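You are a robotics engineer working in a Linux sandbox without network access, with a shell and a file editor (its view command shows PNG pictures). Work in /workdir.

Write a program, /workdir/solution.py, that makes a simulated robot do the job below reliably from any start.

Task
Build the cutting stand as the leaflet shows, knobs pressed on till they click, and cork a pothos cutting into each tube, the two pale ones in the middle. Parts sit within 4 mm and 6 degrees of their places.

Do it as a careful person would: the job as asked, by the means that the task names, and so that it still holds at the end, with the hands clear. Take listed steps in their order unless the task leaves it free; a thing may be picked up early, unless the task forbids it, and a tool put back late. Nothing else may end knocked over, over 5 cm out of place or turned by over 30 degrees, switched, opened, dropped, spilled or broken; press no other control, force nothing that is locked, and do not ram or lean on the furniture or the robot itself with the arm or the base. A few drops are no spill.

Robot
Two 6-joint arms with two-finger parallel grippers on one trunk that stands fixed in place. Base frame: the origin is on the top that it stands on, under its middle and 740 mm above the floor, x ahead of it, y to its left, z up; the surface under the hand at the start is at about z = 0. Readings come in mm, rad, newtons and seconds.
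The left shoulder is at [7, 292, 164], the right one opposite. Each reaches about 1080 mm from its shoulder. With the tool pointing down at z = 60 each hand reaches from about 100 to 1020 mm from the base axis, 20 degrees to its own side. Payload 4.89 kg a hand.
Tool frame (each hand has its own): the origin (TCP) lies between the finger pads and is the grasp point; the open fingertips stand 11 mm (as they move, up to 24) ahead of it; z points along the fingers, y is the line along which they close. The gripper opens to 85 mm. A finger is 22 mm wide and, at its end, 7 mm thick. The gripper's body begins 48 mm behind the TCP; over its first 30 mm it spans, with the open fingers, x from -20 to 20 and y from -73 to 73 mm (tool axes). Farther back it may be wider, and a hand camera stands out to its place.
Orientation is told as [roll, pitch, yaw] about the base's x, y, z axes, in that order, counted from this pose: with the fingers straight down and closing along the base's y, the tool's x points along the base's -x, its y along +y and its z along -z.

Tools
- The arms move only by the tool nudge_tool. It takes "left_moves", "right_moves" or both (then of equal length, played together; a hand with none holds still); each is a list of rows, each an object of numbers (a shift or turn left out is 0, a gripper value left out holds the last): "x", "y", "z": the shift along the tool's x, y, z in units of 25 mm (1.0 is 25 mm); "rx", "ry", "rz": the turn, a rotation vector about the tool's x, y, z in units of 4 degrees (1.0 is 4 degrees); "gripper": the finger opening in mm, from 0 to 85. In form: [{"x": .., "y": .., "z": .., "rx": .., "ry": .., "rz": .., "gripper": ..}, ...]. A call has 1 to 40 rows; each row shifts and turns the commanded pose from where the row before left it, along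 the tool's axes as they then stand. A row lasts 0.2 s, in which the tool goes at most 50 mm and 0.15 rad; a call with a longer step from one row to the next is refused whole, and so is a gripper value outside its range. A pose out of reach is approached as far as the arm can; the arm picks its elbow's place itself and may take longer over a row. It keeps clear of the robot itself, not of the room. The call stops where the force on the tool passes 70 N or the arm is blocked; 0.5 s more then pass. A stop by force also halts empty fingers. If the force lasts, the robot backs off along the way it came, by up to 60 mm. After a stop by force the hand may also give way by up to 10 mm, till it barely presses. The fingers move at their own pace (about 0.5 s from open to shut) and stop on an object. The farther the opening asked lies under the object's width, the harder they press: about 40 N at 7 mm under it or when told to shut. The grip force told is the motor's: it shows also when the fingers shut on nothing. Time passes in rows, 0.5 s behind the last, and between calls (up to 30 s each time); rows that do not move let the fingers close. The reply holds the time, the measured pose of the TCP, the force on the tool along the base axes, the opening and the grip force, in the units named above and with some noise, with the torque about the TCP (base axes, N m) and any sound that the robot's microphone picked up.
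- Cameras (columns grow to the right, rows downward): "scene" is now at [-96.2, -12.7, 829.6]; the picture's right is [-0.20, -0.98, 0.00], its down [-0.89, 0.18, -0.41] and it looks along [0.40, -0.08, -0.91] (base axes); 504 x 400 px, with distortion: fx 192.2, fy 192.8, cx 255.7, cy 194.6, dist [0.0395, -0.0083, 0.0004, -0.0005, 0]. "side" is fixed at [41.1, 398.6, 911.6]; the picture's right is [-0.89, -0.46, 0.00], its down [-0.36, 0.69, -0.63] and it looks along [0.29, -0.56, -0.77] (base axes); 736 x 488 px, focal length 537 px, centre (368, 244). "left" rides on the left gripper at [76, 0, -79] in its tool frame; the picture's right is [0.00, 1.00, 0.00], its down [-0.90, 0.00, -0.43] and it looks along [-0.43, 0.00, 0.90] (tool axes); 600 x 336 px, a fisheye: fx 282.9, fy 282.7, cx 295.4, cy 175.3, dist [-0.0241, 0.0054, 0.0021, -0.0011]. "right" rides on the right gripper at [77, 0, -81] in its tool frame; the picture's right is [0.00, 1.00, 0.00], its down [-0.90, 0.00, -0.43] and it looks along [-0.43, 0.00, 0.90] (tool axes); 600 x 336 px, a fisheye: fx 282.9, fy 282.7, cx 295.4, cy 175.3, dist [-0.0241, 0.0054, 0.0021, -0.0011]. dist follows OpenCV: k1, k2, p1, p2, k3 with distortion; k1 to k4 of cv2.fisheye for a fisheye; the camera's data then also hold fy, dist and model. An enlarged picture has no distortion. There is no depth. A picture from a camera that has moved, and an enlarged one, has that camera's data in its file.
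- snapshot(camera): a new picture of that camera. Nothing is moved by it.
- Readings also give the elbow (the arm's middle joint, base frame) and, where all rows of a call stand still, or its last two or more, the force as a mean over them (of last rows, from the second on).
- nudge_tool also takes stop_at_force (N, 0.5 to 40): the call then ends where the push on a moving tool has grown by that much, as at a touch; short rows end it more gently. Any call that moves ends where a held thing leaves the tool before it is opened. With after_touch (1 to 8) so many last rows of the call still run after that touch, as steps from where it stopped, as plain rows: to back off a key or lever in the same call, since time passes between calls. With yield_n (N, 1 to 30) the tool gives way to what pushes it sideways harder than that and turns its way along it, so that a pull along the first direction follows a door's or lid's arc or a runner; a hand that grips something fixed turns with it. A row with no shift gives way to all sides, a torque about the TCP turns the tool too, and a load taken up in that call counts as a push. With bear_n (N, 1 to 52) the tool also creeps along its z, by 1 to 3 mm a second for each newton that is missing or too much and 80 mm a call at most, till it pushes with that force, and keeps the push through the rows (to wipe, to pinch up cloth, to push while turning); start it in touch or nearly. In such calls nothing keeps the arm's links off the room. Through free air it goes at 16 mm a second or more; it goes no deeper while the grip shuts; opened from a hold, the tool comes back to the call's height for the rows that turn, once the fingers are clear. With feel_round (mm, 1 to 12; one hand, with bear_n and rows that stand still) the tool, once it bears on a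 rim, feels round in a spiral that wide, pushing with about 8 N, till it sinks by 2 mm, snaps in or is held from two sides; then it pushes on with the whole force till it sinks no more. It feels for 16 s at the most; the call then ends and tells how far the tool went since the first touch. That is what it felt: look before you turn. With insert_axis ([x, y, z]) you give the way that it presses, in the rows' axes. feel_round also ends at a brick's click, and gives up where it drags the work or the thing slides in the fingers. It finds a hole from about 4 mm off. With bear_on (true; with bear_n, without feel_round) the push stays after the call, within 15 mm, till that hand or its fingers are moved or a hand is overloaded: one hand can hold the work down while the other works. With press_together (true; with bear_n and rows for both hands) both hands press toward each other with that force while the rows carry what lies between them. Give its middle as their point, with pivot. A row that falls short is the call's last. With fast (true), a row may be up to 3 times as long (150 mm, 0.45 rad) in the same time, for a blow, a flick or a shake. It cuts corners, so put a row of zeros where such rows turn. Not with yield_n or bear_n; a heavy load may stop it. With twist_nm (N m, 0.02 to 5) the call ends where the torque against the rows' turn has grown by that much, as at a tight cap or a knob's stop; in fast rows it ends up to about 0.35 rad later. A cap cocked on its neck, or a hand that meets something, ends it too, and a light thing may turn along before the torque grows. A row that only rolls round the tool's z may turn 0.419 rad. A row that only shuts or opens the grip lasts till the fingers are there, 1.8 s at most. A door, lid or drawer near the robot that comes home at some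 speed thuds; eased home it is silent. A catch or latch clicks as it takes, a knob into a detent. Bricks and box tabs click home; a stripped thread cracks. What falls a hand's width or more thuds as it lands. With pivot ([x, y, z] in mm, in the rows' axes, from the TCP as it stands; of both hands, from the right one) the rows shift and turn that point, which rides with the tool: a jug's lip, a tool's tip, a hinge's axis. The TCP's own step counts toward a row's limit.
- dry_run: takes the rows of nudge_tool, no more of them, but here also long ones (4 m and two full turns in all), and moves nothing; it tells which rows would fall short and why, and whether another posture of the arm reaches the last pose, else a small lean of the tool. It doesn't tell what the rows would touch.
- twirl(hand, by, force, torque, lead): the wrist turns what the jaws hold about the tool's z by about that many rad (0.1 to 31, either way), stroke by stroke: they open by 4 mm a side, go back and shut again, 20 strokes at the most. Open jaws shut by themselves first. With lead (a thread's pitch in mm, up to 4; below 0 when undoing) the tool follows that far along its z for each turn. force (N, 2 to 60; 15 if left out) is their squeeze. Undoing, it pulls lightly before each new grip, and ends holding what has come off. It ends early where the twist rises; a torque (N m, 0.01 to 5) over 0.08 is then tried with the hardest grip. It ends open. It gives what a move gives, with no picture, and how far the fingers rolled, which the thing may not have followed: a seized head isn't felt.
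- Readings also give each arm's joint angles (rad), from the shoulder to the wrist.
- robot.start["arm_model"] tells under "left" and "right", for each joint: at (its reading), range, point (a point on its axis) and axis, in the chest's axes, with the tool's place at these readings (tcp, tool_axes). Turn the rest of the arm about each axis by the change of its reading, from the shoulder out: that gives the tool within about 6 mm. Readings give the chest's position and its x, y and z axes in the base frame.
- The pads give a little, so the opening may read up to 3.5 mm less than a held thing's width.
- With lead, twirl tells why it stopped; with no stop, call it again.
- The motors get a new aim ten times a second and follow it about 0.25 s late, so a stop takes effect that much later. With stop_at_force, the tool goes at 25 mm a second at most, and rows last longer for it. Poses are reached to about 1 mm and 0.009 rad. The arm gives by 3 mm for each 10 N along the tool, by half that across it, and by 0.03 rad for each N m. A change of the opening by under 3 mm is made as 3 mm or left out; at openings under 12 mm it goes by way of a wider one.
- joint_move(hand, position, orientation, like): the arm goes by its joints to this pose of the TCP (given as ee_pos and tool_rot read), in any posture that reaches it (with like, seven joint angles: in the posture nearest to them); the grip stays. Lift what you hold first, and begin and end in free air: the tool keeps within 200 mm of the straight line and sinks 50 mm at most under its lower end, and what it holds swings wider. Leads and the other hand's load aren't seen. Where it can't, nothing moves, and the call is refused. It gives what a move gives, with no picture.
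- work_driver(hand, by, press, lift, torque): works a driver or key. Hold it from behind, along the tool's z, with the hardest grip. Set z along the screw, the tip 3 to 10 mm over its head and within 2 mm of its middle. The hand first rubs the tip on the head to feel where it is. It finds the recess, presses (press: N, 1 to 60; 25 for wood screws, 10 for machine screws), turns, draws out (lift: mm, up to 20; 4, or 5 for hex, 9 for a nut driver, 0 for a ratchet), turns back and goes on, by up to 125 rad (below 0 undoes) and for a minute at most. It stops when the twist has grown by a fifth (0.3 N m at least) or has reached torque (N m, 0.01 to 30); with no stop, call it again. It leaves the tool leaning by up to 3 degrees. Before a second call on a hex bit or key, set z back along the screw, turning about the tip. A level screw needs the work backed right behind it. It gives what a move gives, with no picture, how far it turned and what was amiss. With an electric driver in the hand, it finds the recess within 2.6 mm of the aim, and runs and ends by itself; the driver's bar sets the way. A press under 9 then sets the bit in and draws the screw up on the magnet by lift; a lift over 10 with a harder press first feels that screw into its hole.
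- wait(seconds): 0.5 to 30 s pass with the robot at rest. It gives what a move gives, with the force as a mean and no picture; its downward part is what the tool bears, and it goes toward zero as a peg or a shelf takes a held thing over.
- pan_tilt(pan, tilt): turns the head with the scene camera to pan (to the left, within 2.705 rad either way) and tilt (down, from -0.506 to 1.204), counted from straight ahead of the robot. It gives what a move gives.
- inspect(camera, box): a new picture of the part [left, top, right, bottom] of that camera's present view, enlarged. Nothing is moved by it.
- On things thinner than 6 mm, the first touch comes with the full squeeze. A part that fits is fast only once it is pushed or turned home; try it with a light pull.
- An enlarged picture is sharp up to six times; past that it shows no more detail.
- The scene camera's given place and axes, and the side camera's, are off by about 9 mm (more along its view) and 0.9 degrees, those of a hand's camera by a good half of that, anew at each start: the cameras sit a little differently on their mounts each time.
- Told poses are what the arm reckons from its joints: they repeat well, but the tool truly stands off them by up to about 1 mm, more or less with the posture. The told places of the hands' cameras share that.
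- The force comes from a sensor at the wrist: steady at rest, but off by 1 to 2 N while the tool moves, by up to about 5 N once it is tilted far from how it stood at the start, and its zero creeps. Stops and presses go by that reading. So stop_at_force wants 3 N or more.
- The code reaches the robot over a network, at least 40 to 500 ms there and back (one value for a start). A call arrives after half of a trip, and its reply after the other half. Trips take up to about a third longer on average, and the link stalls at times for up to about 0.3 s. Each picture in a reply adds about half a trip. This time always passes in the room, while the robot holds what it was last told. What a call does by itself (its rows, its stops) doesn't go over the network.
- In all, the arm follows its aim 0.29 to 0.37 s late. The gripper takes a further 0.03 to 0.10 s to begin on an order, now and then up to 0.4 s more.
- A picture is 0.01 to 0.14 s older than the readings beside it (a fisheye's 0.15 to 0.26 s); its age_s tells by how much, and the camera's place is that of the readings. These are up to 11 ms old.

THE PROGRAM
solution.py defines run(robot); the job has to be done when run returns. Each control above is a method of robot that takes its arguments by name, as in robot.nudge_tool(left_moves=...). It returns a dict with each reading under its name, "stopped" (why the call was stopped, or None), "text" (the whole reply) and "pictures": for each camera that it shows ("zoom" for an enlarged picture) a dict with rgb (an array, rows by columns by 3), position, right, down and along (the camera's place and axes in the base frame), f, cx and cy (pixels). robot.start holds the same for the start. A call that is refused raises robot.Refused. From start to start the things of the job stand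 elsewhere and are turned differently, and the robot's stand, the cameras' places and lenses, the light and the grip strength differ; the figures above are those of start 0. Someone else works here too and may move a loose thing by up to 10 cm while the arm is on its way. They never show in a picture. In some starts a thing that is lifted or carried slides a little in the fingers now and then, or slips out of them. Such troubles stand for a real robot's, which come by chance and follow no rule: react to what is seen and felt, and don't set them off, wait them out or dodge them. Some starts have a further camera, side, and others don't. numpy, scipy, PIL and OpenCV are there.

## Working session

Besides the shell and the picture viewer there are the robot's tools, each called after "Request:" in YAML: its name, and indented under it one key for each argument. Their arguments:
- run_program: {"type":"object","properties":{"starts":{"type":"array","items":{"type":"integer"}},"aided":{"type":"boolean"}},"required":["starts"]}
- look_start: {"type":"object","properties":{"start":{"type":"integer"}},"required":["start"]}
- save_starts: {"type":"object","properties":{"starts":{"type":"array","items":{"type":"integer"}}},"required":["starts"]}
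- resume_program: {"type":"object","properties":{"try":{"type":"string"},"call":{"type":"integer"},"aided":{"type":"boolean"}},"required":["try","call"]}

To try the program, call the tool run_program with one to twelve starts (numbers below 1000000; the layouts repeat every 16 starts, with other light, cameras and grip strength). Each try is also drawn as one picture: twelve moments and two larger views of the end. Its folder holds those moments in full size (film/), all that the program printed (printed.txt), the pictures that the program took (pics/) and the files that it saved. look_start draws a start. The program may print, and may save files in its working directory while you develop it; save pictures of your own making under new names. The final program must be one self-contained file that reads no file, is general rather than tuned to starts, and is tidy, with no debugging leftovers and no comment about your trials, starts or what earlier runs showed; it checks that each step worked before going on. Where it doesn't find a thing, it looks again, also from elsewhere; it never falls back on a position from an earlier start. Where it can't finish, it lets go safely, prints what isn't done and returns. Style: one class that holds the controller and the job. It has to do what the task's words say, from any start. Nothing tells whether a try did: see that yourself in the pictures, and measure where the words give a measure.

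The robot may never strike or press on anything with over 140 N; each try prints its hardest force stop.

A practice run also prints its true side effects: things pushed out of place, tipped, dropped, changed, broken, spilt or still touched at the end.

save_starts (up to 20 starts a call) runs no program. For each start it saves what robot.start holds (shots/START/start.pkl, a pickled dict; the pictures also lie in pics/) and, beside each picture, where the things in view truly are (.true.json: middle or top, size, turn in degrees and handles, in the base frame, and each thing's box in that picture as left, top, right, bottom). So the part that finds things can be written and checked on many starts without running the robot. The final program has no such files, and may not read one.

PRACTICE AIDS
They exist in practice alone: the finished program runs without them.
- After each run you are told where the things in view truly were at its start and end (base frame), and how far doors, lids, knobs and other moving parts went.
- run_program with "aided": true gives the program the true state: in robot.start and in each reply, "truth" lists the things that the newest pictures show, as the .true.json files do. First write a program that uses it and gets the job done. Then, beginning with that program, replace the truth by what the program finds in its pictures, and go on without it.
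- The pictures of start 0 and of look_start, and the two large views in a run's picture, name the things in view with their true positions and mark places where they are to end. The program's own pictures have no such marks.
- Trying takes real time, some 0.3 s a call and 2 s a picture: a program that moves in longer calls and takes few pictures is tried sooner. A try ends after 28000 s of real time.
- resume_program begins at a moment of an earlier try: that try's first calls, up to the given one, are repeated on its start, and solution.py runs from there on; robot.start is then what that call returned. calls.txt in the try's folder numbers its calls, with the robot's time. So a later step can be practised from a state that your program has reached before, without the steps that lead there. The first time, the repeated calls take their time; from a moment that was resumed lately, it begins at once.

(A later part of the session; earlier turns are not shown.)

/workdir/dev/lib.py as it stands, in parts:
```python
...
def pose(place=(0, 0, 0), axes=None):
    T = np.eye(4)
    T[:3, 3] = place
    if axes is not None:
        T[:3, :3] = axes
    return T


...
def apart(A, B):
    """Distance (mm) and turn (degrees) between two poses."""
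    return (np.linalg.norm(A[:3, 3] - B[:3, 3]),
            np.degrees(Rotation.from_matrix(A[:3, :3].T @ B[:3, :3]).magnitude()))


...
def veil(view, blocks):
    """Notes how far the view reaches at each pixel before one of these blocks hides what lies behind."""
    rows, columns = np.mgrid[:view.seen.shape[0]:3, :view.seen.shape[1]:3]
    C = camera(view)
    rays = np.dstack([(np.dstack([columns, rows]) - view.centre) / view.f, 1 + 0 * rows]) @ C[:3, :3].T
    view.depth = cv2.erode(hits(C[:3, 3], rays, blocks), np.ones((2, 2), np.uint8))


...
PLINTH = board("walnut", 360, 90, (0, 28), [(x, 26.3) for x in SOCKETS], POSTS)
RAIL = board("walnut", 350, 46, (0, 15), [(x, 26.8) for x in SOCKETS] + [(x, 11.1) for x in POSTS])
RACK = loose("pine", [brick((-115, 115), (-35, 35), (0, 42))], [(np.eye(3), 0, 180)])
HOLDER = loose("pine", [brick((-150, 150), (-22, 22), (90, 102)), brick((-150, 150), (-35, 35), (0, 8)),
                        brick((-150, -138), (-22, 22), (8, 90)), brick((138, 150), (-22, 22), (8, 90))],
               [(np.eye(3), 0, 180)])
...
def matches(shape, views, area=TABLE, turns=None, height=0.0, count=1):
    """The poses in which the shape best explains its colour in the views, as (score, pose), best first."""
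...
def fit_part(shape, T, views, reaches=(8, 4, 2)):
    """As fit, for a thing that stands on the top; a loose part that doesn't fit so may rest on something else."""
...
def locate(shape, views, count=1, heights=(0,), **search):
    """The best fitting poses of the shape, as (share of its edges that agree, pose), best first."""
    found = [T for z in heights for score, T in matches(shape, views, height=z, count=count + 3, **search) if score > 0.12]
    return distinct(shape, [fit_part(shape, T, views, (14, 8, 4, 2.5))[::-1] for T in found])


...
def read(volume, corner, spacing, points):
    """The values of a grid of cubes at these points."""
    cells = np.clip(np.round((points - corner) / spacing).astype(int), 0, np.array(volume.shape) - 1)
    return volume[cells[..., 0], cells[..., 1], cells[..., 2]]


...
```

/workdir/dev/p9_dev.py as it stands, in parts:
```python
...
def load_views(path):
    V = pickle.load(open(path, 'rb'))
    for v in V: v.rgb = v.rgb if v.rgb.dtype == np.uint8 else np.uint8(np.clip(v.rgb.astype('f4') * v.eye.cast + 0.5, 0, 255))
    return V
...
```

```bash
cd /workdir && cat dev/p7_job.py | sed -n 1,330p
```

```text
    # ------------------------------------------------------------ planning

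    def ease(self, hand, poses, way, without, spare=0.0):
        """How well the open hand comes to each pose along its fingers, up to 2; far below zero if it doesn't."""
        pads, body = np.vstack([pad_balls(way.opening), pad_balls(way.width)]), hand_balls(way.opening)
        blocks, top = self.obstacles_for(hand, [*without, "top"]), self.blocks["top"]
        alive, room = np.flatnonzero(gap(placed_balls(poses, pads), pads[:, 3], top) > 1), np.full(len(poses), -9.0)
        tips = rest = np.full(len(alive), 1e3)
        for back in (0, 22, APPROACH):
            T = poses[alive] @ pose(-back * Z)
            tips = np.minimum(tips, gap(placed_balls(T, pads), pads[:, 3], blocks))
            rest = np.minimum(rest, self.room_at(hand, T, body, blocks + top))
            free = (tips > 0.5 + spare / 2) & (rest > 1.5 + spare)
            alive, tips, rest = alive[free], tips[free], rest[free]
        stretch = 1 - ramp(joints_for(self.arms[hand], poses[alive])[0][:, 2], 0.3, 0.9)
        room[alive] = np.minimum(tips, 6) / 6 + np.minimum(rest, 24) / 24 - stretch
        for side, failed in self.failures:
            room -= (side == hand) * np.exp(-np.linalg.norm((poses - failed)[:, :3] * (3, 3, 3, 0.05), axis=(1, 2)))
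        return room

    def put_ease(self, hand, thing, held, way, places, height, spare=0.0):
        """The tool poses that let the held thing down to these places from this height, and the ease of each."""
        puts = places @ np.linalg.inv(held)
        without = [thing.name] + [tube.name for tube in self.all_of("tube") if tube.on is self.plinth
                                  and np.linalg.norm(tube.T[:2, 3] - places[0, :2, 3]) < 5]
        room = self.ease(hand, puts, way, without, spare)
        free = np.flatnonzero(room > -5)
        over = self.room_at(hand, shifted(puts[free], height * Z), hand_balls(way.width), self.obstacles_for(hand, without))
        room[free[over < 3 + spare]] = -9
        return puts, room

    def seat_ease(self, hand, thing, way, seat):
        """How well the hand, holding the thing in this way, sets it into the seat."""
        places, height = self.plinth.T @ seat @ thing.kind.rolls, thing.kind.entry + HOVER
        return self.put_ease(hand, thing, np.linalg.inv(way.poses[0]), way, places, height, 1.5)[1].max() if way.seats else -9

    def take_ease(self, hand, thing, way, places):
        """How well the hand takes the thing from each of these places, by the steepest pose of this way."""
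        takes = places[:, None] @ way.poses
        return self.ease(hand, takes[np.arange(len(places)), takes[:, :, 2, 2].argmin(1)], way, [thing.name])

    def outlook(self, thing, places):
        """How well the thing could later be taken from each of these places, by a grasp that serves to seat it."""
        seats = [seat for sort, seat, shade in STEPS if (sort, shade) == (thing.sort, thing.shade)]
        seat, best = min(seats, key=lambda seat: self.fitted(thing.sort, seat) is not None), np.full(len(places), -4.0)
        rest, self.rest = self.rest, dict(FOLDED)
        self.blocks["stand"] = [block(self.plinth.T @ pose(70 * Z), (175, 23, 70))] * (thing.sort == "cutting")
        for hand in HANDS:
            ways = [(self.seat_ease(hand, thing, way, seat) - way.cost, way)
                    for way in thing.kind.grasps if way.seats and way.cost < 1.25]
            for score, way in sorted(ways, key=lambda pair: -pair[0])[:None if thing.sort in ("knob", "tube") else 4]:
                best = np.maximum(best, score + self.take_ease(hand, thing, way, places))
        self.rest, self.blocks["stand"] = rest, []
        return best

    def openness(self, thing, places):
        """How easy the thing would be to take at each of these places; where it couldn't be, how much room is round it."""
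        blocks = self.obstacles([thing.name, "top"]) + [b for hand in HANDS for b in self.arm_blocks(hand, self.rest[hand])]
        room = gap(placed_balls(places, thing.kind.balls[[0]] if thing.sort == "cutting" else thing.kind.balls).mean(1)[:, None]
                   + COLUMN[:, :3], COLUMN[:, 3], blocks)
        narrow = [way for way in thing.kind.grasps if way.opening < way.width + 10]
        scores = [self.take_ease(hand, thing, way, places) - way.cost for hand in HANDS for way in narrow[2::3]]
        return np.minimum(room, 20) / 25 + np.maximum(np.max(scores, 0), -2)

    def best_takes(self, thing, frame, ways, hands, without):
        """For each hand and each of the ways, told in this frame, of taking the thing: the best tool pose, if any."""
        options = []
        for hand, way in itertools.product(hands, ways):
            takes = frame @ way.poses
            scores = self.ease(hand, takes, way, without) - way.cost - 0.3 * (1 + takes[:, 2, 2])
            if thing.sort == "cutting" and without:
                balls = np.vstack([pad_balls(way.opening), hand_balls(way.opening)])
                scores += np.minimum(gap(placed_balls(takes, balls), balls[:, 3], self.blocks[thing.name][-1:]), 0) / 20
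            take = takes[scores.argmax()]
            options.append(SimpleNamespace(hand=hand, way=way, score=scores.max(), take=take, held=np.linalg.inv(take) @ thing.T,
                                           rest=dict(self.rest)))
        return [option for option in options if option.score > -4]

    def passes(self, thing, option, shifts):
        """Whether the hand can move from the option's pose through these shifts."""
        balls = np.vstack([pad_balls(option.way.width), hand_balls(option.way.width)])
        riders = [rider.name for rider in self.things if rider.on is thing]
        blocks = self.obstacles_for(option.hand, [thing.name, "top", *riders])
        return self.room_at(option.hand, track(option.take, shifts), balls, blocks).min() > 0

    def brushing(self, thing, poses):
        """How much the thing would brush its neighbours on its way through these poses."""
        riders = [rider.name for rider in self.things if rider.on is thing]
        at = placed_balls(poses, thing.kind.balls).reshape(-1, 1, 3)
        room = gap(at, np.zeros(1), self.obstacles([thing.name, "top", *riders])).reshape(len(poses), -1)
        depth = np.maximum(thing.kind.balls[:, 3] - room, 0)
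        return np.maximum(depth - depth[0], 0).max(0).sum() / 15

    def way_out(self, thing, option):
        """Shifts that lift the thing from among its neighbours or out of its hole, and what they cost."""
        if thing.on:
            ways = [[(60 if thing.on is self.rack else thing.kind.entry + 18) * thing.T[:3, 2]]]
        else:
            slides = [far * aside + 3 * Z for far in (25, 55, 95) for aside in level_ways(thing.T, 45)]
            ways = [[60 * Z]] + [[slide, slide + 60 * Z] for slide in slides]
        best = (None, 9.0)
        for shifts in ways:
            if best[1] > 0.2 and self.passes(thing, option, shifts):
                cost = 0 if thing.on else self.brushing(thing, track(thing.T, shifts))
                best = min(best, (shifts, cost + (len(shifts) - 1) * np.linalg.norm(shifts[0]) / 150), key=lambda way: way[1])
        return best

    def best_rest(self, thing, planner, enough):
        """The planner's best plan for the thing, with the other arm at rest in one posture or, if that isn't enough, another."""
        best = None
        for self.rest in self.rests_for(thing.T[:3, 3]):
            best = max(filter(None, (best, planner())), key=lambda plan: plan.score, default=None)
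            if best and best.score > enough:
                break
        return best

    def plan(self, thing, seat=None, hands=HANDS):
        """The best grasp by which a hand takes the thing and, if a seat is given, sets it there; None if there is none."""
        return self.best_rest(thing, lambda: self.best_grasp(thing, seat, hands), 0.5)

    def best_grasp(self, thing, seat, hands):
        options = self.best_takes(thing, thing.T, thing.kind.grasps, hands, [thing.name])
        for option in options * (seat is not None):
            option.score += self.seat_ease(option.hand, thing, option.way, seat)
        options = sorted((option for option in options if option.score > -4), key=lambda option: -option.score)[:6]
        for option in options:
            option.lift, cost = self.way_out(thing, option)
            option.score -= cost
        return max((option for option in options if option.lift), key=lambda option: option.score, default=None)

    def best_push(self, thing):
        """The best push by shut fingers that takes the thing toward the open; None if there is none."""
        if thing.sort == "cutting":
            levers = carry(thing.T, np.array([(8, 65), (25, 65), (-22, 65), (-45, 65), (75, -30)])[..., None] * Z)
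        else:
            levers = [(aim, None) for aim in self.marks_of(thing)[1:4]]
        tries = [(aim, way, far, pushed(thing.T, aim, pivot, far * way))
                 for (aim, pivot), way, far in itertools.product(levers, level_ways(thing.T, 30), (25, 50, 80))
                 if thing.sort != "cutting" or unit(thing.T[:3, 3] - aim) @ way > -0.3
                 or abs((aim - thing.T[:3, 3]) @ thing.T[:3, 2]) < 10]
        gains = self.openness(thing, np.stack([path[-1] for *_, path in tries]))
        gains -= [far / 100 + 0.5 * self.brushing(thing, path) for _, _, far, path in tries]
        best, takes = SimpleNamespace(score=-9, hand=None), {}
        for gain, (aim, way, far, path) in sorted(zip(gains, tries), key=lambda pair: -pair[0]):
            if gain + 1 > best.score and (key := (*aim, *way)) not in takes:
                takes[key] = self.best_takes(thing, pose(aim, axes_along(Z, way)), [PUSHES], HANDS, [])
            for option in takes[key] if gain + 1 > best.score else ():
                slide = (far + (aim - carry(option.take, fingertip(PUSHES.width) * Z)) @ way - 18) * way
                if gain + option.score > best.score and self.passes(thing, option, [slide]):
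                    best = SimpleNamespace(**{**vars(option), "score": gain + option.score, "lift": [slide], "end": path[-1]})
        return best if best.hand else None

    def plan_shove(self, slides):
        """The best grasp for sliding the holder by one of these shifts, each given with its gain; None if there is none."""
        holder, best = self.holder, SimpleNamespace(score=-np.inf, hand=None)
        options = self.best_takes(holder, holder.T, holder.kind.grasps, HANDS, [holder.name])
        for gain, slide in slides:
            gain -= self.brushing(holder, track(holder.T, [slide])) / 2
            for option in options:
                if gain + option.score > best.score and self.passes(holder, option, [slide]):
                    best = SimpleNamespace(**{**vars(option), "score": gain + option.score, "lift": [slide]})
        return best if best.hand else None

    def helpful_slides(self, thing):
        """The shifts of the holder that would leave more room to take the thing, as (gain, shift)."""
        holder, home, slides = self.holder, self.holder.T, []
        solid = self.obstacles([holder.name, "top", *(cutting.name for cutting in self.all_of("cutting"))])
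        for slide in [0 * X] + [home[:3, :3] @ (far * aside) for far in (35, 65, 100, 140) for aside in level_ways(home, 30)]:
            swept = placed_balls(track(home, [slide])[1:], holder.kind.balls)
            near_home = np.linalg.norm(self.holder_shift + slide) < 150
            if not slides or near_home and gap(swept, holder.kind.balls[:, 3], solid).min() > 4:
                self.note(holder, shifted(home, slide))
                slides.append((self.openness(thing, thing.T[None])[0] - np.linalg.norm(slide) / 100, slide))
        self.note(holder, home)
        return [(gain, slide) for gain, slide in slides if gain > slides[0][0] + 0.7]

    def free_spots(self, thing, near):
        """Level poses on the top at which the thing could rest clear of all else, the best first, and how good they are."""
        spots = ground(((120, 620), (-470, 330)))[::10, ::10].reshape(-1, 3)
        spots = np.stack([flat_pose(*spot, yaw) for spot in spots for yaw in range(0, 360, 45)])
        blocks = self.obstacles([thing.name, "top"]) + [block(self.plinth.T, (200, 60, 100))]
        blocks += [rod(arm.base * (1, 1, 0), arm.base, 170) for arm in self.arms.values()]
        balls, places = thing.kind.balls[::len(thing.kind.balls) // 12 + 1], spots @ thing.kind.rests[0]
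        room = gap(placed_balls(places, balls), balls[:, 3], blocks)
        room = np.minimum(room, 50) + 0.5 * np.minimum(gap(places[:, None, :3, 3], np.zeros(1), blocks), 100) - 1e3 * (room < 8)
        waiting = [b for sort in ("upright", "rail", "knob", "cutting")
                   for part in self.unfitted(sort) for b in self.blocks[part.name]]
        merit = room / 40 + np.minimum(gap(placed_balls(places, balls), balls[:, 3], waiting), 60) / 15
        merit -= np.linalg.norm(places[:, :3, 3] - near, axis=1) / 500
        order = np.argsort(-merit)[:min(400, np.sum(merit > -5))]
        return spots[order], merit[order]

    # ------------------------------------------------------------ taking and setting down

    def in_place(self, thing, view):
        """Whether a last view from just before the grasp still shows the thing where it was."""
        if thing.sort == "cutting":
            body = carry(thing.T, np.outer(np.linspace(3 if thing.on else -80, 14, 32), Z))
            colour = np.maximum(*(tint_at([view], name, body)[0] for name in ("cork", "stem")))
            share = np.mean(colour[sighted(view, body)[1]].tolist() + [1])
        else:
            subject = thing.on if thing.sort == "tube" else thing
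            share = abs(fit(subject.kind.shape, subject.T, [view], ON_TOP, (3, 2), firmness=30.0)[1]) if subject else 1
        log('  in place', round(share, 2))
        return share > (0.3 if thing.sort in ("knob", "holder") or thing.tries > 3 else 0.6)

    def reach_for(self, thing, plan):
        """Brings the open fingers round the thing. Returns whether they got there without meeting anything."""
        hand, self.rest, self.examined = plan.hand, plan.rest, None
        log('  reach', thing.name, hand, 'w', plan.way.width, plan.way.opening, 'tilt', round(angle_between(plan.held[:3, 2], -Z)), fmt(plan.take), 'score', round(plan.score, 2), np.round(plan.lift[0]))
        thing.tries += 1
        self.failures.append((hand, plan.take))
        if not self.travel(hand, plan.take @ pose(-APPROACH * Z), plan.way.opening):
            log('  no way to the grasp')
            return False
        if not self.in_place(thing, self.shoot(hand, [thing.name, *([thing.on.name] if thing.on else [])])):
            return False
        met = self.slide(hand, plan.take, 25, stop_at_force=5 if thing.sort == "cutting" else 10)
        if "leant on" in self.state["text"]:
            self.bumps[hand].append(joints_for(self.arms[hand], plan.take[None])[0][0])
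        elif not met:
            return True
        self.release(hand, plan.way.opening)
        return False

    def pick(self, thing, plan):
        """Takes the thing by the planned grasp and lifts it. Returns whether the hand holds it."""
        hand, way = plan.hand, plan.way
        if not self.reach_for(thing, plan):
            return False
        reached = self.tool(hand)
        for under in thing.kind.closing:
            self.grip(hand, way.width - under)
            if thing.sort == "cutting" and (under > 2 or self.squeezes(hand)):
                if np.mean([self.settled_squeeze(hand) for _ in range(3)]) > (0.75 if under > 2 else 1.4):
                    break
        if not self.holds(hand) or abs(self.width(hand) - way.width + 1) > (9 if thing.sort == "cutting" else 4):
            log('  grasp failed')
            self.release(hand, way.opening)
            if thing.sort == "tube" and thing.tries > 1:
                self.forget(thing, thing.T[:3, 3])
            return False
        self.failures.pop()
        tool = self.tool(hand) if apart(self.tool(hand), reached)[0] < 3 else reached
        off = twist_between(plan.held, np.linalg.inv(tool) @ thing.T)
        self.note_hold(hand, thing, twisted(plan.held, off * (1, 0, 1, 0, 1, 0)))
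        origin = thing.T
        self.note(thing, None)
        for shift in plan.lift:
            self.slide(hand, shifted(plan.take, shift), 70)
            if not self.still_held(hand, thing, origin):
                return False
        return True

    def shove(self, slides):
        """Slides the holder by the best of these shifts, or first clears its way. Returns whether either was tried."""
        plan, holder = self.plan_shove(slides), self.holder
        log('SHOVE', len(slides), plan and round(plan.score, 2), plan and np.round(plan.lift[0]))
        if plan is None:
            return False
        ahead = self.cuttings_near([b for T in track(holder.T, plan.lift)[1::2] for b in boxes(HOLDER, T)], -3)
        ahead = [cutting for cutting in ahead if cutting.tries < 2 and (take := self.plan(cutting)) and take.score > 0]
        if ahead:
            self.move_aside(ahead)
            return True
        if not self.reach_for(holder, plan):
            self.follow(plan.hand, holder)
            return True
        before = holder.T
        self.grip(plan.hand, plan.way.width - holder.kind.closing[0])
        if self.holds(plan.hand):
            self.failures.pop()
            self.slide(plan.hand, shifted(plan.take, plan.lift[0]), 25, stop_at_force=10)
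            self.note(holder, shifted(before, (self.tool(plan.hand) - plan.take)[:3, 3] * (1, 1, 0)))
        self.release(plan.hand, plan.way.opening)
        self.follow(plan.hand, holder)
        self.holder_shift += (holder.T - before)[:3, 3]
        return True

    def push(self, thing):
        """Pushes a thing that can't be taken toward the open."""
        plan = self.best_rest(thing, lambda: self.best_push(thing), 0.5)
        log('RAKE', thing.name, plan and round(plan.score, 2), plan and np.round(plan.lift[0]), plan and np.round(carry(np.linalg.inv(thing.T) @ plan.take, 24 * Z)))
        if plan is None:
            thing.tries += 2
            if thing.tries > 5:
                self.forget(thing, thing.T[:3, 3])
        elif self.reach_for(thing, plan):
            self.slide(plan.hand, shifted(plan.take, plan.lift[0]), 20, stop_at_force=4)
            share = apart(self.tool(plan.hand), plan.take)[0] / np.linalg.norm(plan.lift[0])
            self.note(thing, between(thing.T, plan.end, [share])[0])
            self.release(plan.hand, plan.way.opening)

    def note_hold(self, hand, thing, held):
        thing.held = held
        self.load[hand] = np.column_stack([carry(held, thing.kind.balls[:, :3]), thing.kind.balls[:, 3]])

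    def still_held(self, hand, thing, origin=None):
        """Whether the thing is still in the fingers; if not, it is taken to be back at its origin, or lost below them."""
        if len(self.load[hand]) and not self.holds(hand):
            if origin is None:
                self.forget(thing, self.tool(hand)[:3, 3] * (1, 1, 0))
            else:
                log('  SLIP', thing.name)
                self.note(thing, origin)
            self.load[hand], above = np.zeros((0, 4)), shifted(self.aim[hand], 50 * Z)
            if self.room_at(hand, above[None], hand_balls(self.width(hand)), self.obstacles_for(hand)) > 5:
                self.slide(hand, above, 80)
        return len(self.load[hand]) > 0

    def bring(self, hand, thing, goal):
        """Carries the held thing till the tool is at the goal. Returns whether it got there, still holding it."""
        arrived = self.travel(hand, goal)
        if not arrived: log('  not brought', self.state['stopped'], np.round(apart(goal, self.tool(hand))))
        return self.still_held(hand, thing) and arrived

    def release(self, hand, opening):
        """Opens the fingers and draws them back."""
        self.grip(hand, opening)
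        self.load[hand] = np.zeros((0, 4))
        self.slide(hand, self.aim[hand] @ pose(-APPROACH * Z), 80)

    def see_hold(self, hand, thing, own):
        """Lets the other hand look at the held thing from the side, and notes how it sits in the fingers.

        Returns by how much that moves its lower end; None if the views don't tell.
        """
        rest, tool, before = self.rest[hand], self.tool(hand), thing.held
        self.rest[hand], thing.T = self.joints(hand), tool @ before
```

```bash
cd /workdir && cat dev/p7_job.py | sed -n 330,660p; cat dev/p8_run.py
```

```text
        self.rest[hand], thing.T = self.joints(hand), tool @ before
        veil(own, self.screens())
        views = self.look_at(other(hand), thing, 3, [own])
        middle, fits = carry(thing.T, 8 * Z) if thing.sort == "cutting" else carry(tool, 14 * Z), []
        for degrees in (0, -14, 14, -28, 28, -44, 44, -60, 60, -78, 78):
            T = pose(middle, turn(tool[:3, 1], degrees)) @ pose(-middle) @ thing.T
            if thing.sort in ("cutting", "tube"):
                fits.append((fit_stem if thing.sort == "cutting" else fit_tube)(T, views))
            else:
                fits.append(fit(thing.kind.shape, T, views, FREE, (10, 6, 3, 2), firmness=2.0))
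        T, share = max(fits, key=lambda found: found[1] - apart(found[0], thing.T)[1] / 500)
        log('  see hold', len(views), round(share, 2), np.round(twist_between(before, np.linalg.inv(tool) @ T) * (1, 1, 1, 57, 57, 57), 1), [(round(s, 2), round(apart(F, thing.T)[1])) for F, s in fits])
        self.rest[hand], thing.T = rest, None
        if len(views) < 2 or share < (0.35 if thing.sort == "cutting" else 0.5):
            return None
        self.note_hold(hand, thing, np.linalg.inv(tool) @ T)
        end = thing.kind.balls[:, 2].min() * Z
        return np.linalg.norm(carry(thing.held, end) - carry(before, end))

    def set_down(self, hand, thing, way):
        """Lays the held thing on a free part of the top; failing that, on what lies below it."""
        spots, merit = self.free_spots(thing, self.tool(hand)[:3, 3] * (0.5, 0.3, 0) + 150 * X)
        grasp = np.linalg.inv(thing.held)
        lies = [T for rest in thing.kind.rests for T in sorted(rest @ thing.kind.rolls, key=lambda T: (T @ grasp)[2, 2])[:2]]
        places = (spots[:, None] @ np.stack(lies)).reshape(-1, 4, 4)
        merit = np.tile(np.repeat(merit, len(lies)) + self.outlook(thing, places), 3)
        places = np.concatenate([shifted(places, above * Z) for above in (0, 8, 22)])
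        puts, room = self.put_ease(hand, thing, thing.held, way, places, 45)
        merit += room - 2 * puts[:, 2, 2] - places[:, 2, 3] / 10 - 99 * (room < -5)
        merit -= 0.05 * np.abs(joints_for(self.arms[hand], puts)[0] - self.joints(hand)).sum(1)
        for best in np.argsort(-merit)[:min(20, np.sum(room > -5)):4]:
            if len(self.load[hand]) and self.bring(hand, thing, shifted(puts[best], 45 * Z)):
                self.slide(hand, shifted(puts[best], -2 * Z), 25, stop_at_force=4)
                self.note(thing, places[best])
                self.release(hand, way.opening)
                log('  set down', thing.name, fmt(thing.T))
        if len(self.load[hand]):
            self.let_go(hand, way.opening)
            self.forget(thing, self.tool(hand)[:3, 3] * (1, 1, 0))

    def let_go(self, hand, opening):
        """Lowers what the hand holds till it touches, and opens the fingers."""
        self.slide(hand, shifted(self.aim[hand], -self.aim[hand][2, 3] * Z), 25, stop_at_force=4)
        self.release(hand, opening)

    # ------------------------------------------------------------ fitting

    def track_stand(self, views, correct):
        """Whether the views agree with the stand's place, judged by the rail once that is on; they may also correct it."""
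        guide = self.fitted(*STEPS[2][:2]) or self.plinth
        held = [b for hand in HANDS for b in ball_blocks(self.tool(hand), self.load[hand], 4)]
        for view in views:
            veil(view, self.screens([guide.name]) + held)
        reaches, firmness = ((8, 5, 3, 2), 2.0) if len(views) > 1 else ((4, 2, 2), 100.0)
        T, share = fit(guide.kind.shape, guide.T, views, ON_TOP, reaches, firmness=firmness)
        log('  track', guide.name, len(views), round(share, 2), np.round(twist_between(guide.T, T)[[0, 1, 5]] * (1, 1, 57.3), 2))
        if share > 0.5 and correct:
            self.note(self.plinth, T @ np.linalg.inv(guide.T) @ self.plinth.T)
        return share < 0 or share > 0.3 and apart(T, guide.T)[0] < 2

    def find_stand(self, hand, thing):
        """Finds the stand anew. The uprights may lean in their slots, so for a knob it is the rail's place that counts."""
        self.follow(hand, self.plinth)
        if thing.sort == "knob" and len(views := self.look_at(hand, self.fitted(*STEPS[2][:2]), 3)) > 1:
            self.track_stand(views, True)

    def hover(self, hand, thing, way, seat):
        """Brings the held thing over its seat. Gives the pose that it is to have on the plinth, or None."""
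        height, places = thing.kind.entry + HOVER, seat @ thing.kind.rolls
        puts, room = self.put_ease(hand, thing, thing.held, way, self.plinth.T @ places, height, -1.5)
        turning = np.abs(joints_for(self.arms[hand], shifted(puts, height * Z))[0] - self.joints(hand)).sum(1)
        if not np.any(room > -5): log('  no put')
        for best in np.argsort(0.2 * np.sqrt(turning) - room)[:min(3, np.sum(room > -5))]:
            if len(self.load[hand]) and self.bring(hand, thing, shifted(puts[best], height * Z)):
                return places[best]
        return None

    def let_down(self, hand, thing, put, feel):
        """Lowers the held thing till the tool is at put; it may feel round on a rim. Returns whether it is home."""
        soft = thing.sort == "cutting"
        self.park(other(hand))
        for above in (8, 4):
            self.slide(hand, shifted(put, (thing.kind.entry + above) * Z), 40, stop_at_force=8)
            if above > 4:
                log('  bias', np.round((self.tool(hand) - self.aim[hand])[:3, 3], 1))
                self.aim[hand][:3, 3] = self.tool(hand)[:3, 3]
        for _ in range(3):
            down = self.aim[hand][2, 3] - put[2, 3] + (1.5 if soft else 9)
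            met = self.slide(hand, shifted(self.aim[hand], -down * Z), 10 if down < 40 else 25, stop_at_force=4 if soft else 8)
            short = self.tool(hand)[2, 3] - put[2, 3]
            log('  left to go', round(short, 1), np.round((self.tool(hand) - put)[:2, 3], 1))
            if short < {"cutting": 12.5, "knob": 7, "tube": 11}.get(thing.sort, 3.5):
                return bool(met) or soft
            if not (feel and self.holds(hand)):
                break
            self.send(hand, [self.aim[hand]] * 2, bear_n=10, feel_round=5, insert_axis=(-self.aim[hand][2, :3]).tolist())
            if self.tool(hand)[2, 3] - put[2, 3] > short - 2:
                break
        return False

    def insert(self, hand, thing, way, seat):
        """Sets the held thing into its seat on the plinth and lets go; if it doesn't go home, it is laid aside."""
        hold_known, stand_known, misses = thing.sort != "cutting", False, 0
        for _ in range(7):
            place = self.hover(hand, thing, way, seat) if misses < 3 else None
            if place is None:
                break
            view = self.shoot(hand)
            log('  HOLD', thing.name, self.robot.n, np.round(thing.held[:3].ravel(), 4).tolist())
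            if not self.track_stand([view], thing.sort in ("upright", "rail")) and not stand_known:
                self.find_stand(other(hand), thing)
                stand_known = True
                continue
            moved = 0 if hold_known else self.see_hold(hand, thing, view)
            put = self.plinth.T @ place @ np.linalg.inv(thing.held)
            if moved is None and thing.sort == "cutting" and thing.tries < 4:
                self.failures.append((hand, put))
                misses += 1
                continue
            if moved and moved > 6:
                continue
            # An upright that sits askew in the fingers would tip over while it is felt round: it is looked at first.
            feel = thing.sort != "cutting" and (thing.sort != "upright" or misses > 0)
            if self.let_down(hand, thing, put, feel) or not self.holds(hand):
                self.note(thing, self.plinth.T @ place, self.plinth)
                self.release(hand, way.opening)
                break
            self.slide(hand, shifted(self.aim[hand], (put[2, 3] + thing.kind.entry + HOVER - self.aim[hand][2, 3]) * Z), 40)
            if self.still_held(hand, thing):
                self.failures.append((hand, put))
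                self.find_stand(other(hand), thing)
            hold_known, stand_known, misses = thing.sort == "knob", True, misses + 1
        if len(self.load[hand]):
            self.set_down(hand, thing, way)

    def press(self, hand, point, opening, force=0):
        """Presses down on the point with the fingertips. Returns how much higher it was met; None if out of reach."""
        poses = np.stack([pose(point, turn(Z, yaw) @ FINGERS_DOWN) @ pose(-fingertip(opening) * Z) for yaw in ALL_ROUND])
        room = self.room_at(hand, shifted(poses, 3 * Z), hand_balls(opening), self.obstacles_for(hand))
        best = np.argmax(np.minimum(room, 20) - np.abs(joints_for(self.arms[hand], poses)[0] - self.joints(hand)).sum(1))
        if room[best] < 3 or not self.travel(hand, shifted(poses[best], 30 * Z), opening):
            return None
        self.slide(hand, shifted(poses[best], -6 * Z), 25, stop_at_force=4)
        met = self.tool(hand)[2, 3] - poses[best][2, 3]
        log('  touch', round(met, 1))
        if force and -4 < met < 12:
            self.slide(hand, shifted(poses[best], -22 * Z), 10, stop_at_force=force)
            self.slide(hand, shifted(poses[best], 6 * Z), 25)
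            self.slide(hand, shifted(poses[best], -6 * Z), 15, stop_at_force=4)
            met = self.tool(hand)[2, 3] - poses[best][2, 3]
            log('  pressed', round(met, 1))
        self.slide(hand, shifted(poses[best], 40 * Z), 80)
        return met

    def looks_seated(self, thing, views):
        """Whether the views show the thing in its seat; a single view of a cork tells that only if it is from the side."""
        if thing.sort == "cutting":
            T, share = fit_corked(thing.T, views)
            share *= len(views) > 1 or angle_between(thing.T[:3, 3] - views[0].told[:3, 3], -Z) > 65
        else:
            T, share = fit(thing.kind.shape, thing.T, views, FREE, (5, 3, 2), firmness=5.0)
        log('  seated', thing.name, len(views), round(share, 2), np.round(twist_between(thing.T, T) * (1, 1, 1, 57, 57, 57), 1))
        return share > (0.5 if len(views) < 2 else 0.3) and apart(T, thing.T)[0] < 3.5

    def seated(self, hand, thing):
        """Whether the thing sits in its seat: a knob is pressed and felt, a tube is felt, the rest are looked at."""
        if thing.sort in ("knob", "tube"):
            top, opening, force = (22.5, 3, 40) if thing.sort == "knob" else (145, 13, 0)
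            met = self.press(hand, carry(thing.T, top * Z), opening, force)
            if thing.sort == "knob" and self.clicks < sum(knob.on is self.plinth for knob in self.all_of("knob")):
                log('  no click')
                met = self.press(hand, carry(thing.T, top * Z), opening, force)
            return met is None or abs(met) < 2.5
        views = [self.shoot(hand, [thing.name])]
        return self.looks_seated(thing, views) or self.looks_seated(thing, self.look_at(hand, thing, 3, views))

    # ------------------------------------------------------------ the job

    def best_plan(self, things, seat=None):
        """Chooses among the things, looks closely at the chosen one and plans its grasp. Gives both."""
        plans = [(thing, self.plan(thing, seat)) for thing in things]
        thing, plan = max(plans, key=lambda pair: (pair[1].score if pair[1] else -9) - 0.3 * pair[0].tries)
        self.rest = plan.rest if plan else self.rests_for(thing.T[:3, 3])[0]
        if thing is self.examined:
            return thing, plan
        hand = plan.hand if plan else nearer_hand(thing.T[:3, 3])
        if not self.examine(hand, thing):
            return None, None
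        plan = self.plan(thing, seat, [hand])
        return thing, plan if plan and plan.score > 1 + (seat is not None) else self.plan(thing, seat)

    def cuttings_near(self, blocks, distance):
        """The loose cuttings that lie over these blocks or within this distance of them."""
        balls = KINDS["cutting"].balls
        return [cutting for cutting in self.unfitted("cutting") if not cutting.on and gap(
            carry(cutting.T, balls[:, :3]) - np.outer((0, 20, 40), Z)[:, None], balls[:, 3], blocks).min() < distance]

    def move_aside(self, things):
        """Lays one of the things on a free part of the top; if it is hard to take, makes room or pushes it into the open."""
        thing, plan = self.best_plan(things)
        log('ASIDE', thing and thing.name, plan and round(plan.score, 2))
        if thing is None:
            return
        if not (thing.on or plan and plan.score > -0.5):
            # What lies partly on the holder's foot would ride along with it.
            at = carry(np.linalg.inv(self.holder.T) @ thing.T, thing.kind.balls[:, :3])
            beside = (np.abs(at[:, :2]) - (150, 35)).max(1).min()
            if (beside > 0 or thing.tries > 4) and beside < 70 and self.holder.tries < 4:
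                if self.shove(self.helpful_slides(thing)):
                    return
        if plan and (thing.on or plan.score > -0.5 or thing.tries % 2 == 0):
            if self.pick(thing, plan):
                self.set_down(plan.hand, thing, plan.way)
        elif thing.on:
            thing.tries += 1
        else:
            self.push(thing)

    def hindering(self, thing, seat):
        """The other loose cuttings that make the thing harder to take, or to set into the seat if one is given."""
        def score(without):
            kept = {cutting.name: self.blocks.pop(cutting.name) for cutting in without}
            plan = self.plan(thing, seat)
            self.blocks.update(kept)
            return plan.score if plan else -9

        places = self.blocks[thing.name] + self.blocks[self.plinth.name] * (seat is not None)
        near = [cutting for cutting in self.cuttings_near(places, 90) if cutting is not thing and cutting.tries < 4]
        free = score(near) if near else 0
        if free < -8:
            return [cutting for cutting in self.cuttings_near(self.blocks[thing.name], 20)
                    if cutting is not thing and cutting.tries < 4]
        return [cutting for cutting in near if score([c for c in near if c is not cutting]) < free - 0.7]

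    def make_way(self, thing, seat=None):
        """Helps a thing that can't go straight to its seat: it is laid aside, or a cutting that hinders it."""
        self.move_aside(self.hindering(thing, seat) + [thing] * (thing.sort == "cutting") or [thing])

    def fitted(self, sort, seat):
        """The thing of this sort that is known to sit in this seat, or None."""
        return next((thing for thing in self.all_of(sort) if thing.on is self.plinth
                     and np.linalg.norm((thing.T - self.plinth.T @ seat)[:3, 3]) < 10), None)

    def install(self, sort, seat, shade):
        """Does one step of the leaflet. Returns whether it is done."""
        hand, tried = nearer_hand(carry(self.plinth.T, seat[:3, 3])), False
        for turns in range(16):
            self.recover()
            thing = self.fitted(sort, seat)
            if thing and self.seated(hand, thing):
                return True
            if thing:
                self.examined = None
                self.examine(hand, thing)
                continue
            if turns > 13 or not self.search(sort, lambda: self.fitted(sort, seat) or self.unfitted(sort, shade)):
                break
            if tried and sort == "cutting" and not self.install("tube", shifted(seat, -145 * Z), None):
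                break
            things, tried = sorted(self.unfitted(sort, shade), key=lambda thing: thing.on is self.rack), False
            stuck = [thing for thing in things if thing.on and thing.on.sort == "tube"]
            thing, plan = self.best_plan(things[:1] if sort == "tube" else stuck or things, seat)
            if thing is None or thing.on is self.plinth:
                continue
            if not (plan and (plan.score > 0.5 or thing.tries or sort != "cutting")):
                self.make_way(thing, seat)
            elif self.pick(thing, plan):
                hand, tried = plan.hand, True
                self.insert(hand, thing, plan.way, seat)
        return False

    def take_stock(self):
        """Finds all the parts."""
        self.survey()
        for thing in self.all_of("knob", "cutting"):
            if not thing.sure and not thing.on:
                self.examine(nearer_hand(thing.T[:3, 3]), thing)
        self.search("cutting", lambda: len(self.all_of("cutting")) == 4, 8)
        self.blocks["unseen"] = []

    def clear_parts(self):
        """Takes the cuttings off the parts that they lie on."""
        for _ in range(10):
            self.recover()
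            parts = [b for thing in self.all_of("plinth", "rail", "upright", "knob") for b in self.blocks[thing.name]]
            lying = self.cuttings_near(parts, 5)
            if not lying and len(self.all_of("upright", "knob")) < 4:
                lying = [cutting for cutting in self.unfitted("cutting") if cutting.T[2, 3] > 24 and not cutting.on]
            lying = [cutting for cutting in lying if cutting.tries < 4]
            if lying:
                self.make_way(max(lying, key=lambda cutting: cutting.T[2, 3] - 5 * cutting.tries))

    def check_cuttings(self, steps):
        """Looks the cuttings over and corks any again that isn't home. Gives the steps that stay undone."""
        corks = np.array([carry(self.plinth.T @ seat, 8 * Z) for _, seat, _ in steps])
        views = self.look(nearer_hand(corks[0]), corks, 3, 260, [cutting.name for cutting in self.all_of("cutting")])
        home = [(step, self.fitted(*step[:2])) for step in steps]
        doubtful = [step for step, cutting in home if not (cutting and self.looks_seated(cutting, views))]
        return [step for step in doubtful if not self.install(*step)]

    def put_holder_back(self):
        """Slides the holder back to where it stood, if it was slid aside."""
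        self.rest = dict(FOLDED)
        for _ in range(4):
            if np.linalg.norm(self.holder_shift) > 20:
                self.shove([(share, -share * self.holder_shift) for share in (1, 0.8, 0.5)])

    def work(self):
        """Does the whole job, leaves both hands empty and clear, and prints what isn't done."""
        undone = list(STEPS)
        try:
            self.take_stock()
            listing(self); checkpoint(self, 'stock')
            self.clear_parts()
            checkpoint(self, 'clear')
            while undone and (log('STEP', 13 - len(undone)) or self.install(*undone[0]) or undone[0][0] == "cutting"):
                undone.pop(0)
                checkpoint(self, f's{12 - len(undone)}')
            self.put_holder_back()
            undone = undone or self.check_cuttings(STEPS[-4:])
        except (self.robot.Refused, ArithmeticError, LookupError, ValueError) as trouble:
            print("The job was broken off:", trouble)
        for hand in HANDS:
            if len(self.load[hand]):
                self.let_go(hand, min(self.width(hand) + 15, 85))
        for hand in HANDS:
            self.park(hand)
        for sort, seat, shade in undone:
            print(f"Not done: the {shade + ' ' if shade else ''}{sort}, {seat[0, 3]:.0f} mm from the plinth's middle.")


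def run(robot):
    CuttingStand(robot).work()
```

```bash
cd /workdir && cat > /tmp/a.py <<'EOF'
exec(open('/workdir/dev/off.py').read())
import sys
files=sorted(glob.glob('runs/*/views_survey.pkl'))
part=int(sys.argv[1])
for f in files[::-1][part::2]:
    V=load_views(f)
    V=[v for v in V if v.told[2,3]>372 and v.told[2,2]<-0.99]
    for v in V: v.maps={}; veil(v,[])
    s=f.split('/')[1]
    H=locate(HOLDER,V)[0][1]
    m=[(sc,T) for sc,T in matches(RACK,V,count=5) if apart(T,H)[0]>150]
    out='R '+' '.join('%.2f(%d,%d)'%(sc,T[0,3],T[1,3]) for sc,T in m[:2])
    T0=m[0][1]
    for r in ((14,8,4,2.5),(28,14,8,4,2.5)):
        T,sh=fit_part(RACK,T0,V,r); out+=' | %.2f(%d,%d)'%(sh,T[0,3],T[1,3])
    # basin
    ok=[]
    for r in ((14,8,4,2.5),(28,14,8,4,2.5)):
        ok.append(''.join('+' if apart(fit_part(RACK,T@pose((dx,dy,0)),V,r)[0],T)[0]<2 else '-' for dx,dy in ((0,-28),(0,-20),(0,20),(0,28),(-28,0),(28,0))))
    out+=' '+' '.join(ok)
    for nm,shape in (('P',PLINTH),('L',RAIL)):
        m=matches(shape,V,count=6); b=m[0]
        far=[x for x in m if apart(x[1],b[1])[0]>60][:1]
        F,sh=fit_part(shape,b[1],V,(10,6,4,2.5))
        out+='  %s %.2f/%.2f off %.0f sh %.2f'%(nm,b[0],far[0][0] if far else 0,apart(F,b[1])[0],sh)
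    print(s,out,flush=True)
EOF
(timeout 570 python /tmp/a.py 0 > /tmp/o0.txt &  timeout 570 python /tmp/a.py 1 > /tmp/o1.txt; wait); cat /tmp/o0.txt /tmp/o1.txt
```

```text
057_start79 R 0.43(355,188) 0.32(238,416) | 0.82(354,198) | 0.82(354,198) --+--- ++++--  P 0.70/0.52 off 1 sh 0.97  L 0.83/0.57 off 1 sh 1.00
057_start77 R 0.43(376,227) 0.35(346,230) | 0.86(374,222) | 0.86(374,222) ------ ++++--  P 0.59/0.41 off 1 sh 0.96  L 0.75/0.52 off 2 sh 0.99
057_start69 R 0.41(424,314) 0.31(460,512) | 0.17(424,312) | 0.93(422,335) --+--- ++++--  P 0.75/0.54 off 1 sh 0.99  L 0.84/0.54 off 1 sh 1.00
049_start79 R 0.43(355,188) 0.33(238,416) | 0.82(354,198) | 0.82(354,198) --+--- ++++--  P 0.70/0.52 off 1 sh 0.97  L 0.84/0.57 off 1 sh 1.00
049_start70 R 0.41(394,182) 0.33(235,413) | 0.87(394,193) | 0.87(394,193) ------ ++++--  P 0.70/0.51 off 1 sh 0.96  L 0.80/0.53 off 1 sh 0.98
049_start66 R 0.38(445,227) 0.31(196,413) | 0.88(445,225) | 0.88(445,225) ------ ++++--  P 0.68/0.50 off 1 sh 0.96  L 0.75/0.49 off 1 sh 0.95
047_start48 R 0.39(322,197) 0.32(235,416) | 0.83(321,210) | 0.82(321,210) ------ ++++--  P 0.70/0.52 off 2 sh 0.98  L 0.80/0.55 off 1 sh 1.00
047_start42 R 0.44(319,188) 0.33(238,416) | 0.84(315,199) | 0.84(315,199) ------ ++++--  P 0.73/0.53 off 1 sh 0.99  L 0.80/0.55 off 1 sh 1.00
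046_start57 R 0.42(328,221) 0.30(187,464) | 0.86(327,236) | 0.86(327,236) -+---- ++++--  P 0.80/0.57 off 1 sh 1.00  L 0.77/0.51 off 1 sh 0.98
046_start53 R 0.42(424,335) 0.31(238,512) | 0.86(423,335) | 0.86(423,335) ------ ++++--  P 0.70/0.52 off 2 sh 0.97  L 0.83/0.56 off 1 sh 1.00
044_start103 R 0.40(391,266) 0.33(238,512) | 0.90(388,281) | 0.90(388,281) ------ ++++--  P 0.76/0.56 off 1 sh 0.98  L 0.77/0.52 off 1 sh 0.98
042_start44 R 0.39(415,200) 0.33(238,416) | 0.88(414,213) | 0.88(414,213) ------ ++++--  P 0.71/0.50 off 1 sh 0.96  L 0.81/0.55 off 1 sh 0.99
042_start39 R 0.39(391,266) 0.30(238,512) | 0.92(387,282) | 0.93(387,282) ------ ++++--  P 0.74/0.55 off 1 sh 0.98  L 0.73/0.50 off 1 sh 0.96
040_start35 R 0.46(382,320) 0.31(463,512) | 0.91(383,318) | 0.91(383,318) ------ ++++--  P 0.69/0.52 off 0 sh 0.97  L 0.80/0.54 off 1 sh 1.00
040_start32 R 0.42(322,197) 0.33(235,416) | 0.84(321,210) | 0.84(321,210) ------ ++++--  P 0.76/0.55 off 2 sh 1.00  L 0.80/0.54 off 1 sh 0.99
038_start26 R 0.44(319,188) 0.34(238,416) | 0.84(314,199) | 0.84(314,199) --+--- ++++--  P 0.73/0.54 off 1 sh 0.99  L 0.81/0.55 off 1 sh 0.99
038_start22 R 0.39(397,182) | 0.86(395,193) | 0.86(395,193) ------ ++++--  P 0.62/0.45 off 1 sh 0.94  L 0.79/0.55 off 1 sh 1.00
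037_start25 R 0.37(328,221) 0.30(187,464) | 0.85(327,235) | 0.85(327,235) -+---- ++++--  P 0.76/0.55 off 1 sh 0.98  L 0.77/0.52 off 2 sh 0.98
037_start18 R 0.37(445,212) 0.31(202,413) | 0.90(446,225) | 0.89(446,225) ------ ++++--  P 0.69/0.51 off 2 sh 0.98  L 0.74/0.49 off 2 sh 0.96
034_start29 R 0.40(373,209) 0.34(238,416) | 0.86(374,223) | 0.86(374,223) -+---- ++++--  P 0.63/0.46 off 1 sh 0.96  L 0.76/0.52 off 1 sh 0.99
034_start12 R 0.42(415,200) 0.33(238,413) | 0.88(413,212) | 0.88(413,212) ------ ++++--  P 0.76/0.55 off 2 sh 1.00  L 0.80/0.55 off 2 sh 1.00
033_start3 R 0.44(382,320) 0.32(238,512) | 0.91(382,318) | 0.91(382,318) ------ ++++--  P 0.76/0.56 off 1 sh 0.99  L 0.80/0.54 off 2 sh 0.99
033_start1 R 0.42(295,173) 0.32(235,416) | 0.84(292,184) | 0.84(292,184) --+--- ++++--  P 0.71/0.51 off 0 sh 0.98  L 0.83/0.56 off 1 sh 1.00
032_start1 R 0.42(295,173) 0.32(235,416) | 0.84(291,184) | 0.84(291,184) --+--- ++++--  P 0.71/0.51 off 0 sh 0.98  L 0.83/0.56 off 1 sh 1.00
031_start2 R 0.40(445,212) 0.34(238,413) | 0.90(446,225) | 0.90(446,225) ------ ++++--  P 0.71/0.52 off 2 sh 0.98  L 0.73/0.49 off 2 sh 0.97
031_start0 R 0.40(325,194) 0.31(199,413) | 0.84(322,207) | 0.84(322,207) ------ ++++--  P 0.71/0.51 off 1 sh 0.97  L 0.80/0.54 off 1 sh 0.99
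027_start4 R 0.42(352,347) 0.37(352,323) | 0.89(350,346) | 0.89(350,346) -+---- ++++--  P 0.78/0.56 off 1 sh 1.00  L 0.79/0.55 off 1 sh 1.00
023_start5 R 0.43(424,335) 0.32(238,512) | 0.94(423,334) | 0.94(423,334) --+--- ++++--  P 0.77/0.55 off 0 sh 1.00  L 0.83/0.55 off 2 sh 1.00
021_start4 R 0.41(352,347) 0.37(352,323) | 0.89(350,346) | 0.89(350,346) -++--- ++++--  P 0.78/0.56 off 1 sh 1.00  L 0.79/0.55 off 1 sh 1.00
057_start78 R 0.44(331,368) 0.33(298,359) | 0.94(332,366) | 0.94(332,366) ------ ++++--  P 0.79/0.55 off 1 sh 0.99  L 0.74/0.51 off 1 sh 0.96
057_start70 R 0.41(394,182) 0.33(238,416) | 0.87(394,193) | 0.86(394,193) ------ ++++--  P 0.70/0.50 off 1 sh 0.96  L 0.79/0.53 off 1 sh 1.00
057_start67 R 0.44(382,317) 0.31(238,512) | 0.94(382,317) | 0.94(382,317) ------ ++++--  P 0.73/0.56 off 2 sh 0.99  L 0.81/0.56 off 2 sh 1.00
049_start76 R 0.38(415,215) 0.31(199,416) | 0.87(415,212) | 0.87(415,212) ------ ++++--  P 0.72/0.52 off 1 sh 0.99  L 0.82/0.54 off 1 sh 1.00
049_start68 R 0.44(352,347) 0.38(349,323) | 0.89(350,345) | 0.89(350,345) -+---- ++++--  P 0.80/0.56 off 1 sh 1.00  L 0.84/0.56 off 0 sh 1.00
049_start65 R 0.41(295,173) 0.32(238,416) | 0.84(293,183) | 0.84(293,183) --+--- ++++--  P 0.65/0.50 off 2 sh 0.95  L 0.80/0.54 off 0 sh 0.98
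047_start43 R 0.41(409,362) 0.37(409,338) | 0.83(408,360) | 0.84(408,360) ------ ++++--  P 0.73/0.53 off 1 sh 0.98  L 0.67/0.50 off 1 sh 0.86
047_start41 R 0.37(328,221) 0.31(187,464) | 0.87(328,237) | 0.87(328,237) ------ ++++--  P 0.78/0.55 off 0 sh 1.00  L 0.78/0.52 off 1 sh 0.99
046_start55 R 0.37(388,266) 0.30(199,515) | 0.92(387,283) | 0.92(387,283) ------ ++++--  P 0.74/0.54 off 1 sh 0.98  L 0.75/0.51 off 1 sh 0.98
046_start51 R 0.44(382,317) 0.39(-110,-544) | 0.93(382,316) | 0.93(382,316) ------ ++++--  P 0.69/0.54 off 2 sh 0.94  L 0.83/0.56 off 1 sh 1.00
042_start45 R 0.42(373,209) 0.33(238,413) | 0.80(373,222) | 0.80(373,222) -+---- ++++--  P 0.62/0.45 off 1 sh 0.92  L 0.78/0.54 off 1 sh 0.97
042_start40 R 0.40(307,200) 0.34(238,416) | 0.84(309,213) | 0.84(309,213) -+---- ++++--  P 0.65/0.45 off 1 sh 0.97  L 0.76/0.53 off 2 sh 0.95
040_start36 R 0.43(352,347) 0.39(352,323) | 0.88(350,345) | 0.88(350,345) ------ ++++--  P 0.78/0.54 off 1 sh 0.98  L 0.84/0.56 off 0 sh 1.00
040_start33 R 0.43(295,173) 0.34(238,416) | 0.85(292,184) | 0.85(292,184) ------ ++++--  P 0.72/0.53 off 1 sh 0.98  L 0.82/0.54 off 1 sh 0.99
038_start27 R 0.39(409,335) 0.39(409,362) | 0.13(410,335) | 0.89(409,358) ------ ++++--  P 0.68/0.49 off 2 sh 0.98  L 0.68/0.51 off 2 sh 0.87
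038_start23 R 0.39(388,284) 0.31(238,512) | 0.92(387,281) | 0.92(387,281) ------ ++++--  P 0.75/0.54 off 1 sh 0.99  L 0.73/0.50 off 2 sh 0.97
037_start46 R 0.44(334,365) 0.34(301,359) | 0.92(333,365) | 0.92(333,365) ------ ++++--  P 0.80/0.57 off 1 sh 1.00  L 0.73/0.53 off 1 sh 0.96
037_start21 R 0.40(421,338) 0.40(424,314) | 0.93(422,335) | 0.93(422,335) ------ ++++--  P 0.75/0.53 off 1 sh 0.99  L 0.80/0.56 off 3 sh 1.00
034_start30 R 0.42(331,365) 0.32(298,356) | 0.92(333,364) | 0.92(333,364) --+--- ++++--  P 0.80/0.57 off 2 sh 0.99  L 0.76/0.53 off 1 sh 0.97
034_start20 R 0.41(349,347) 0.32(238,515) | 0.85(349,347) | 0.85(349,347) -+---- ++++--  P 0.78/0.55 off 1 sh 0.98  L 0.82/0.56 off 1 sh 0.98
033_start8 R 0.41(307,200) 0.33(238,413) | 0.87(309,210) | 0.87(309,210) -+---- ++++--  P 0.69/0.50 off 1 sh 0.98  L 0.73/0.51 off 2 sh 0.94
033_start12 R 0.42(415,200) 0.33(238,413) | 0.89(413,212) | 0.89(413,212) ------ ++++--  P 0.77/0.55 off 1 sh 1.00  L 0.80/0.55 off 2 sh 1.00
032_start15 R 0.43(355,185) 0.33(238,413) | 0.84(354,196) | 0.84(354,196) ------ ++++--  P 0.71/0.54 off 1 sh 0.98  L 0.80/0.55 off 1 sh 1.00
032_start0 R 0.39(325,194) 0.31(238,413) | 0.83(322,207) | 0.83(322,208) --+--- ++++--  P 0.72/0.51 off 1 sh 0.97  L 0.80/0.54 off 1 sh 0.99
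031_start1 R 0.42(295,173) 0.33(235,416) | 0.84(291,184) | 0.84(291,184) --+--- ++++--  P 0.72/0.51 off 1 sh 0.99  L 0.83/0.55 off 1 sh 1.00
029_start5 R 0.42(424,335) 0.32(238,512) | 0.93(423,335) | 0.93(423,335) --+--- ++++--  P 0.77/0.55 off 0 sh 1.00  L 0.83/0.55 off 2 sh 1.00
026_start4 R 0.42(352,347) 0.38(352,323) | 0.88(351,346) | 0.89(351,346) -+---- ++++--  P 0.78/0.56 off 1 sh 1.00  L 0.78/0.54 off 1 sh 0.99
023_start4 R 0.42(352,347) 0.37(352,323) | 0.89(351,345) | 0.89(351,345) -+---- ++++--  P 0.78/0.56 off 1 sh 1.00  L 0.79/0.55 off 1 sh 1.00
017_start4 R 0.42(352,347) 0.33(238,512) | 0.79(350,345) | 0.78(350,345) -+---- ++++--  P 0.77/0.56 off 1 sh 0.96  L 0.78/0.55 off 1 sh 0.97
```

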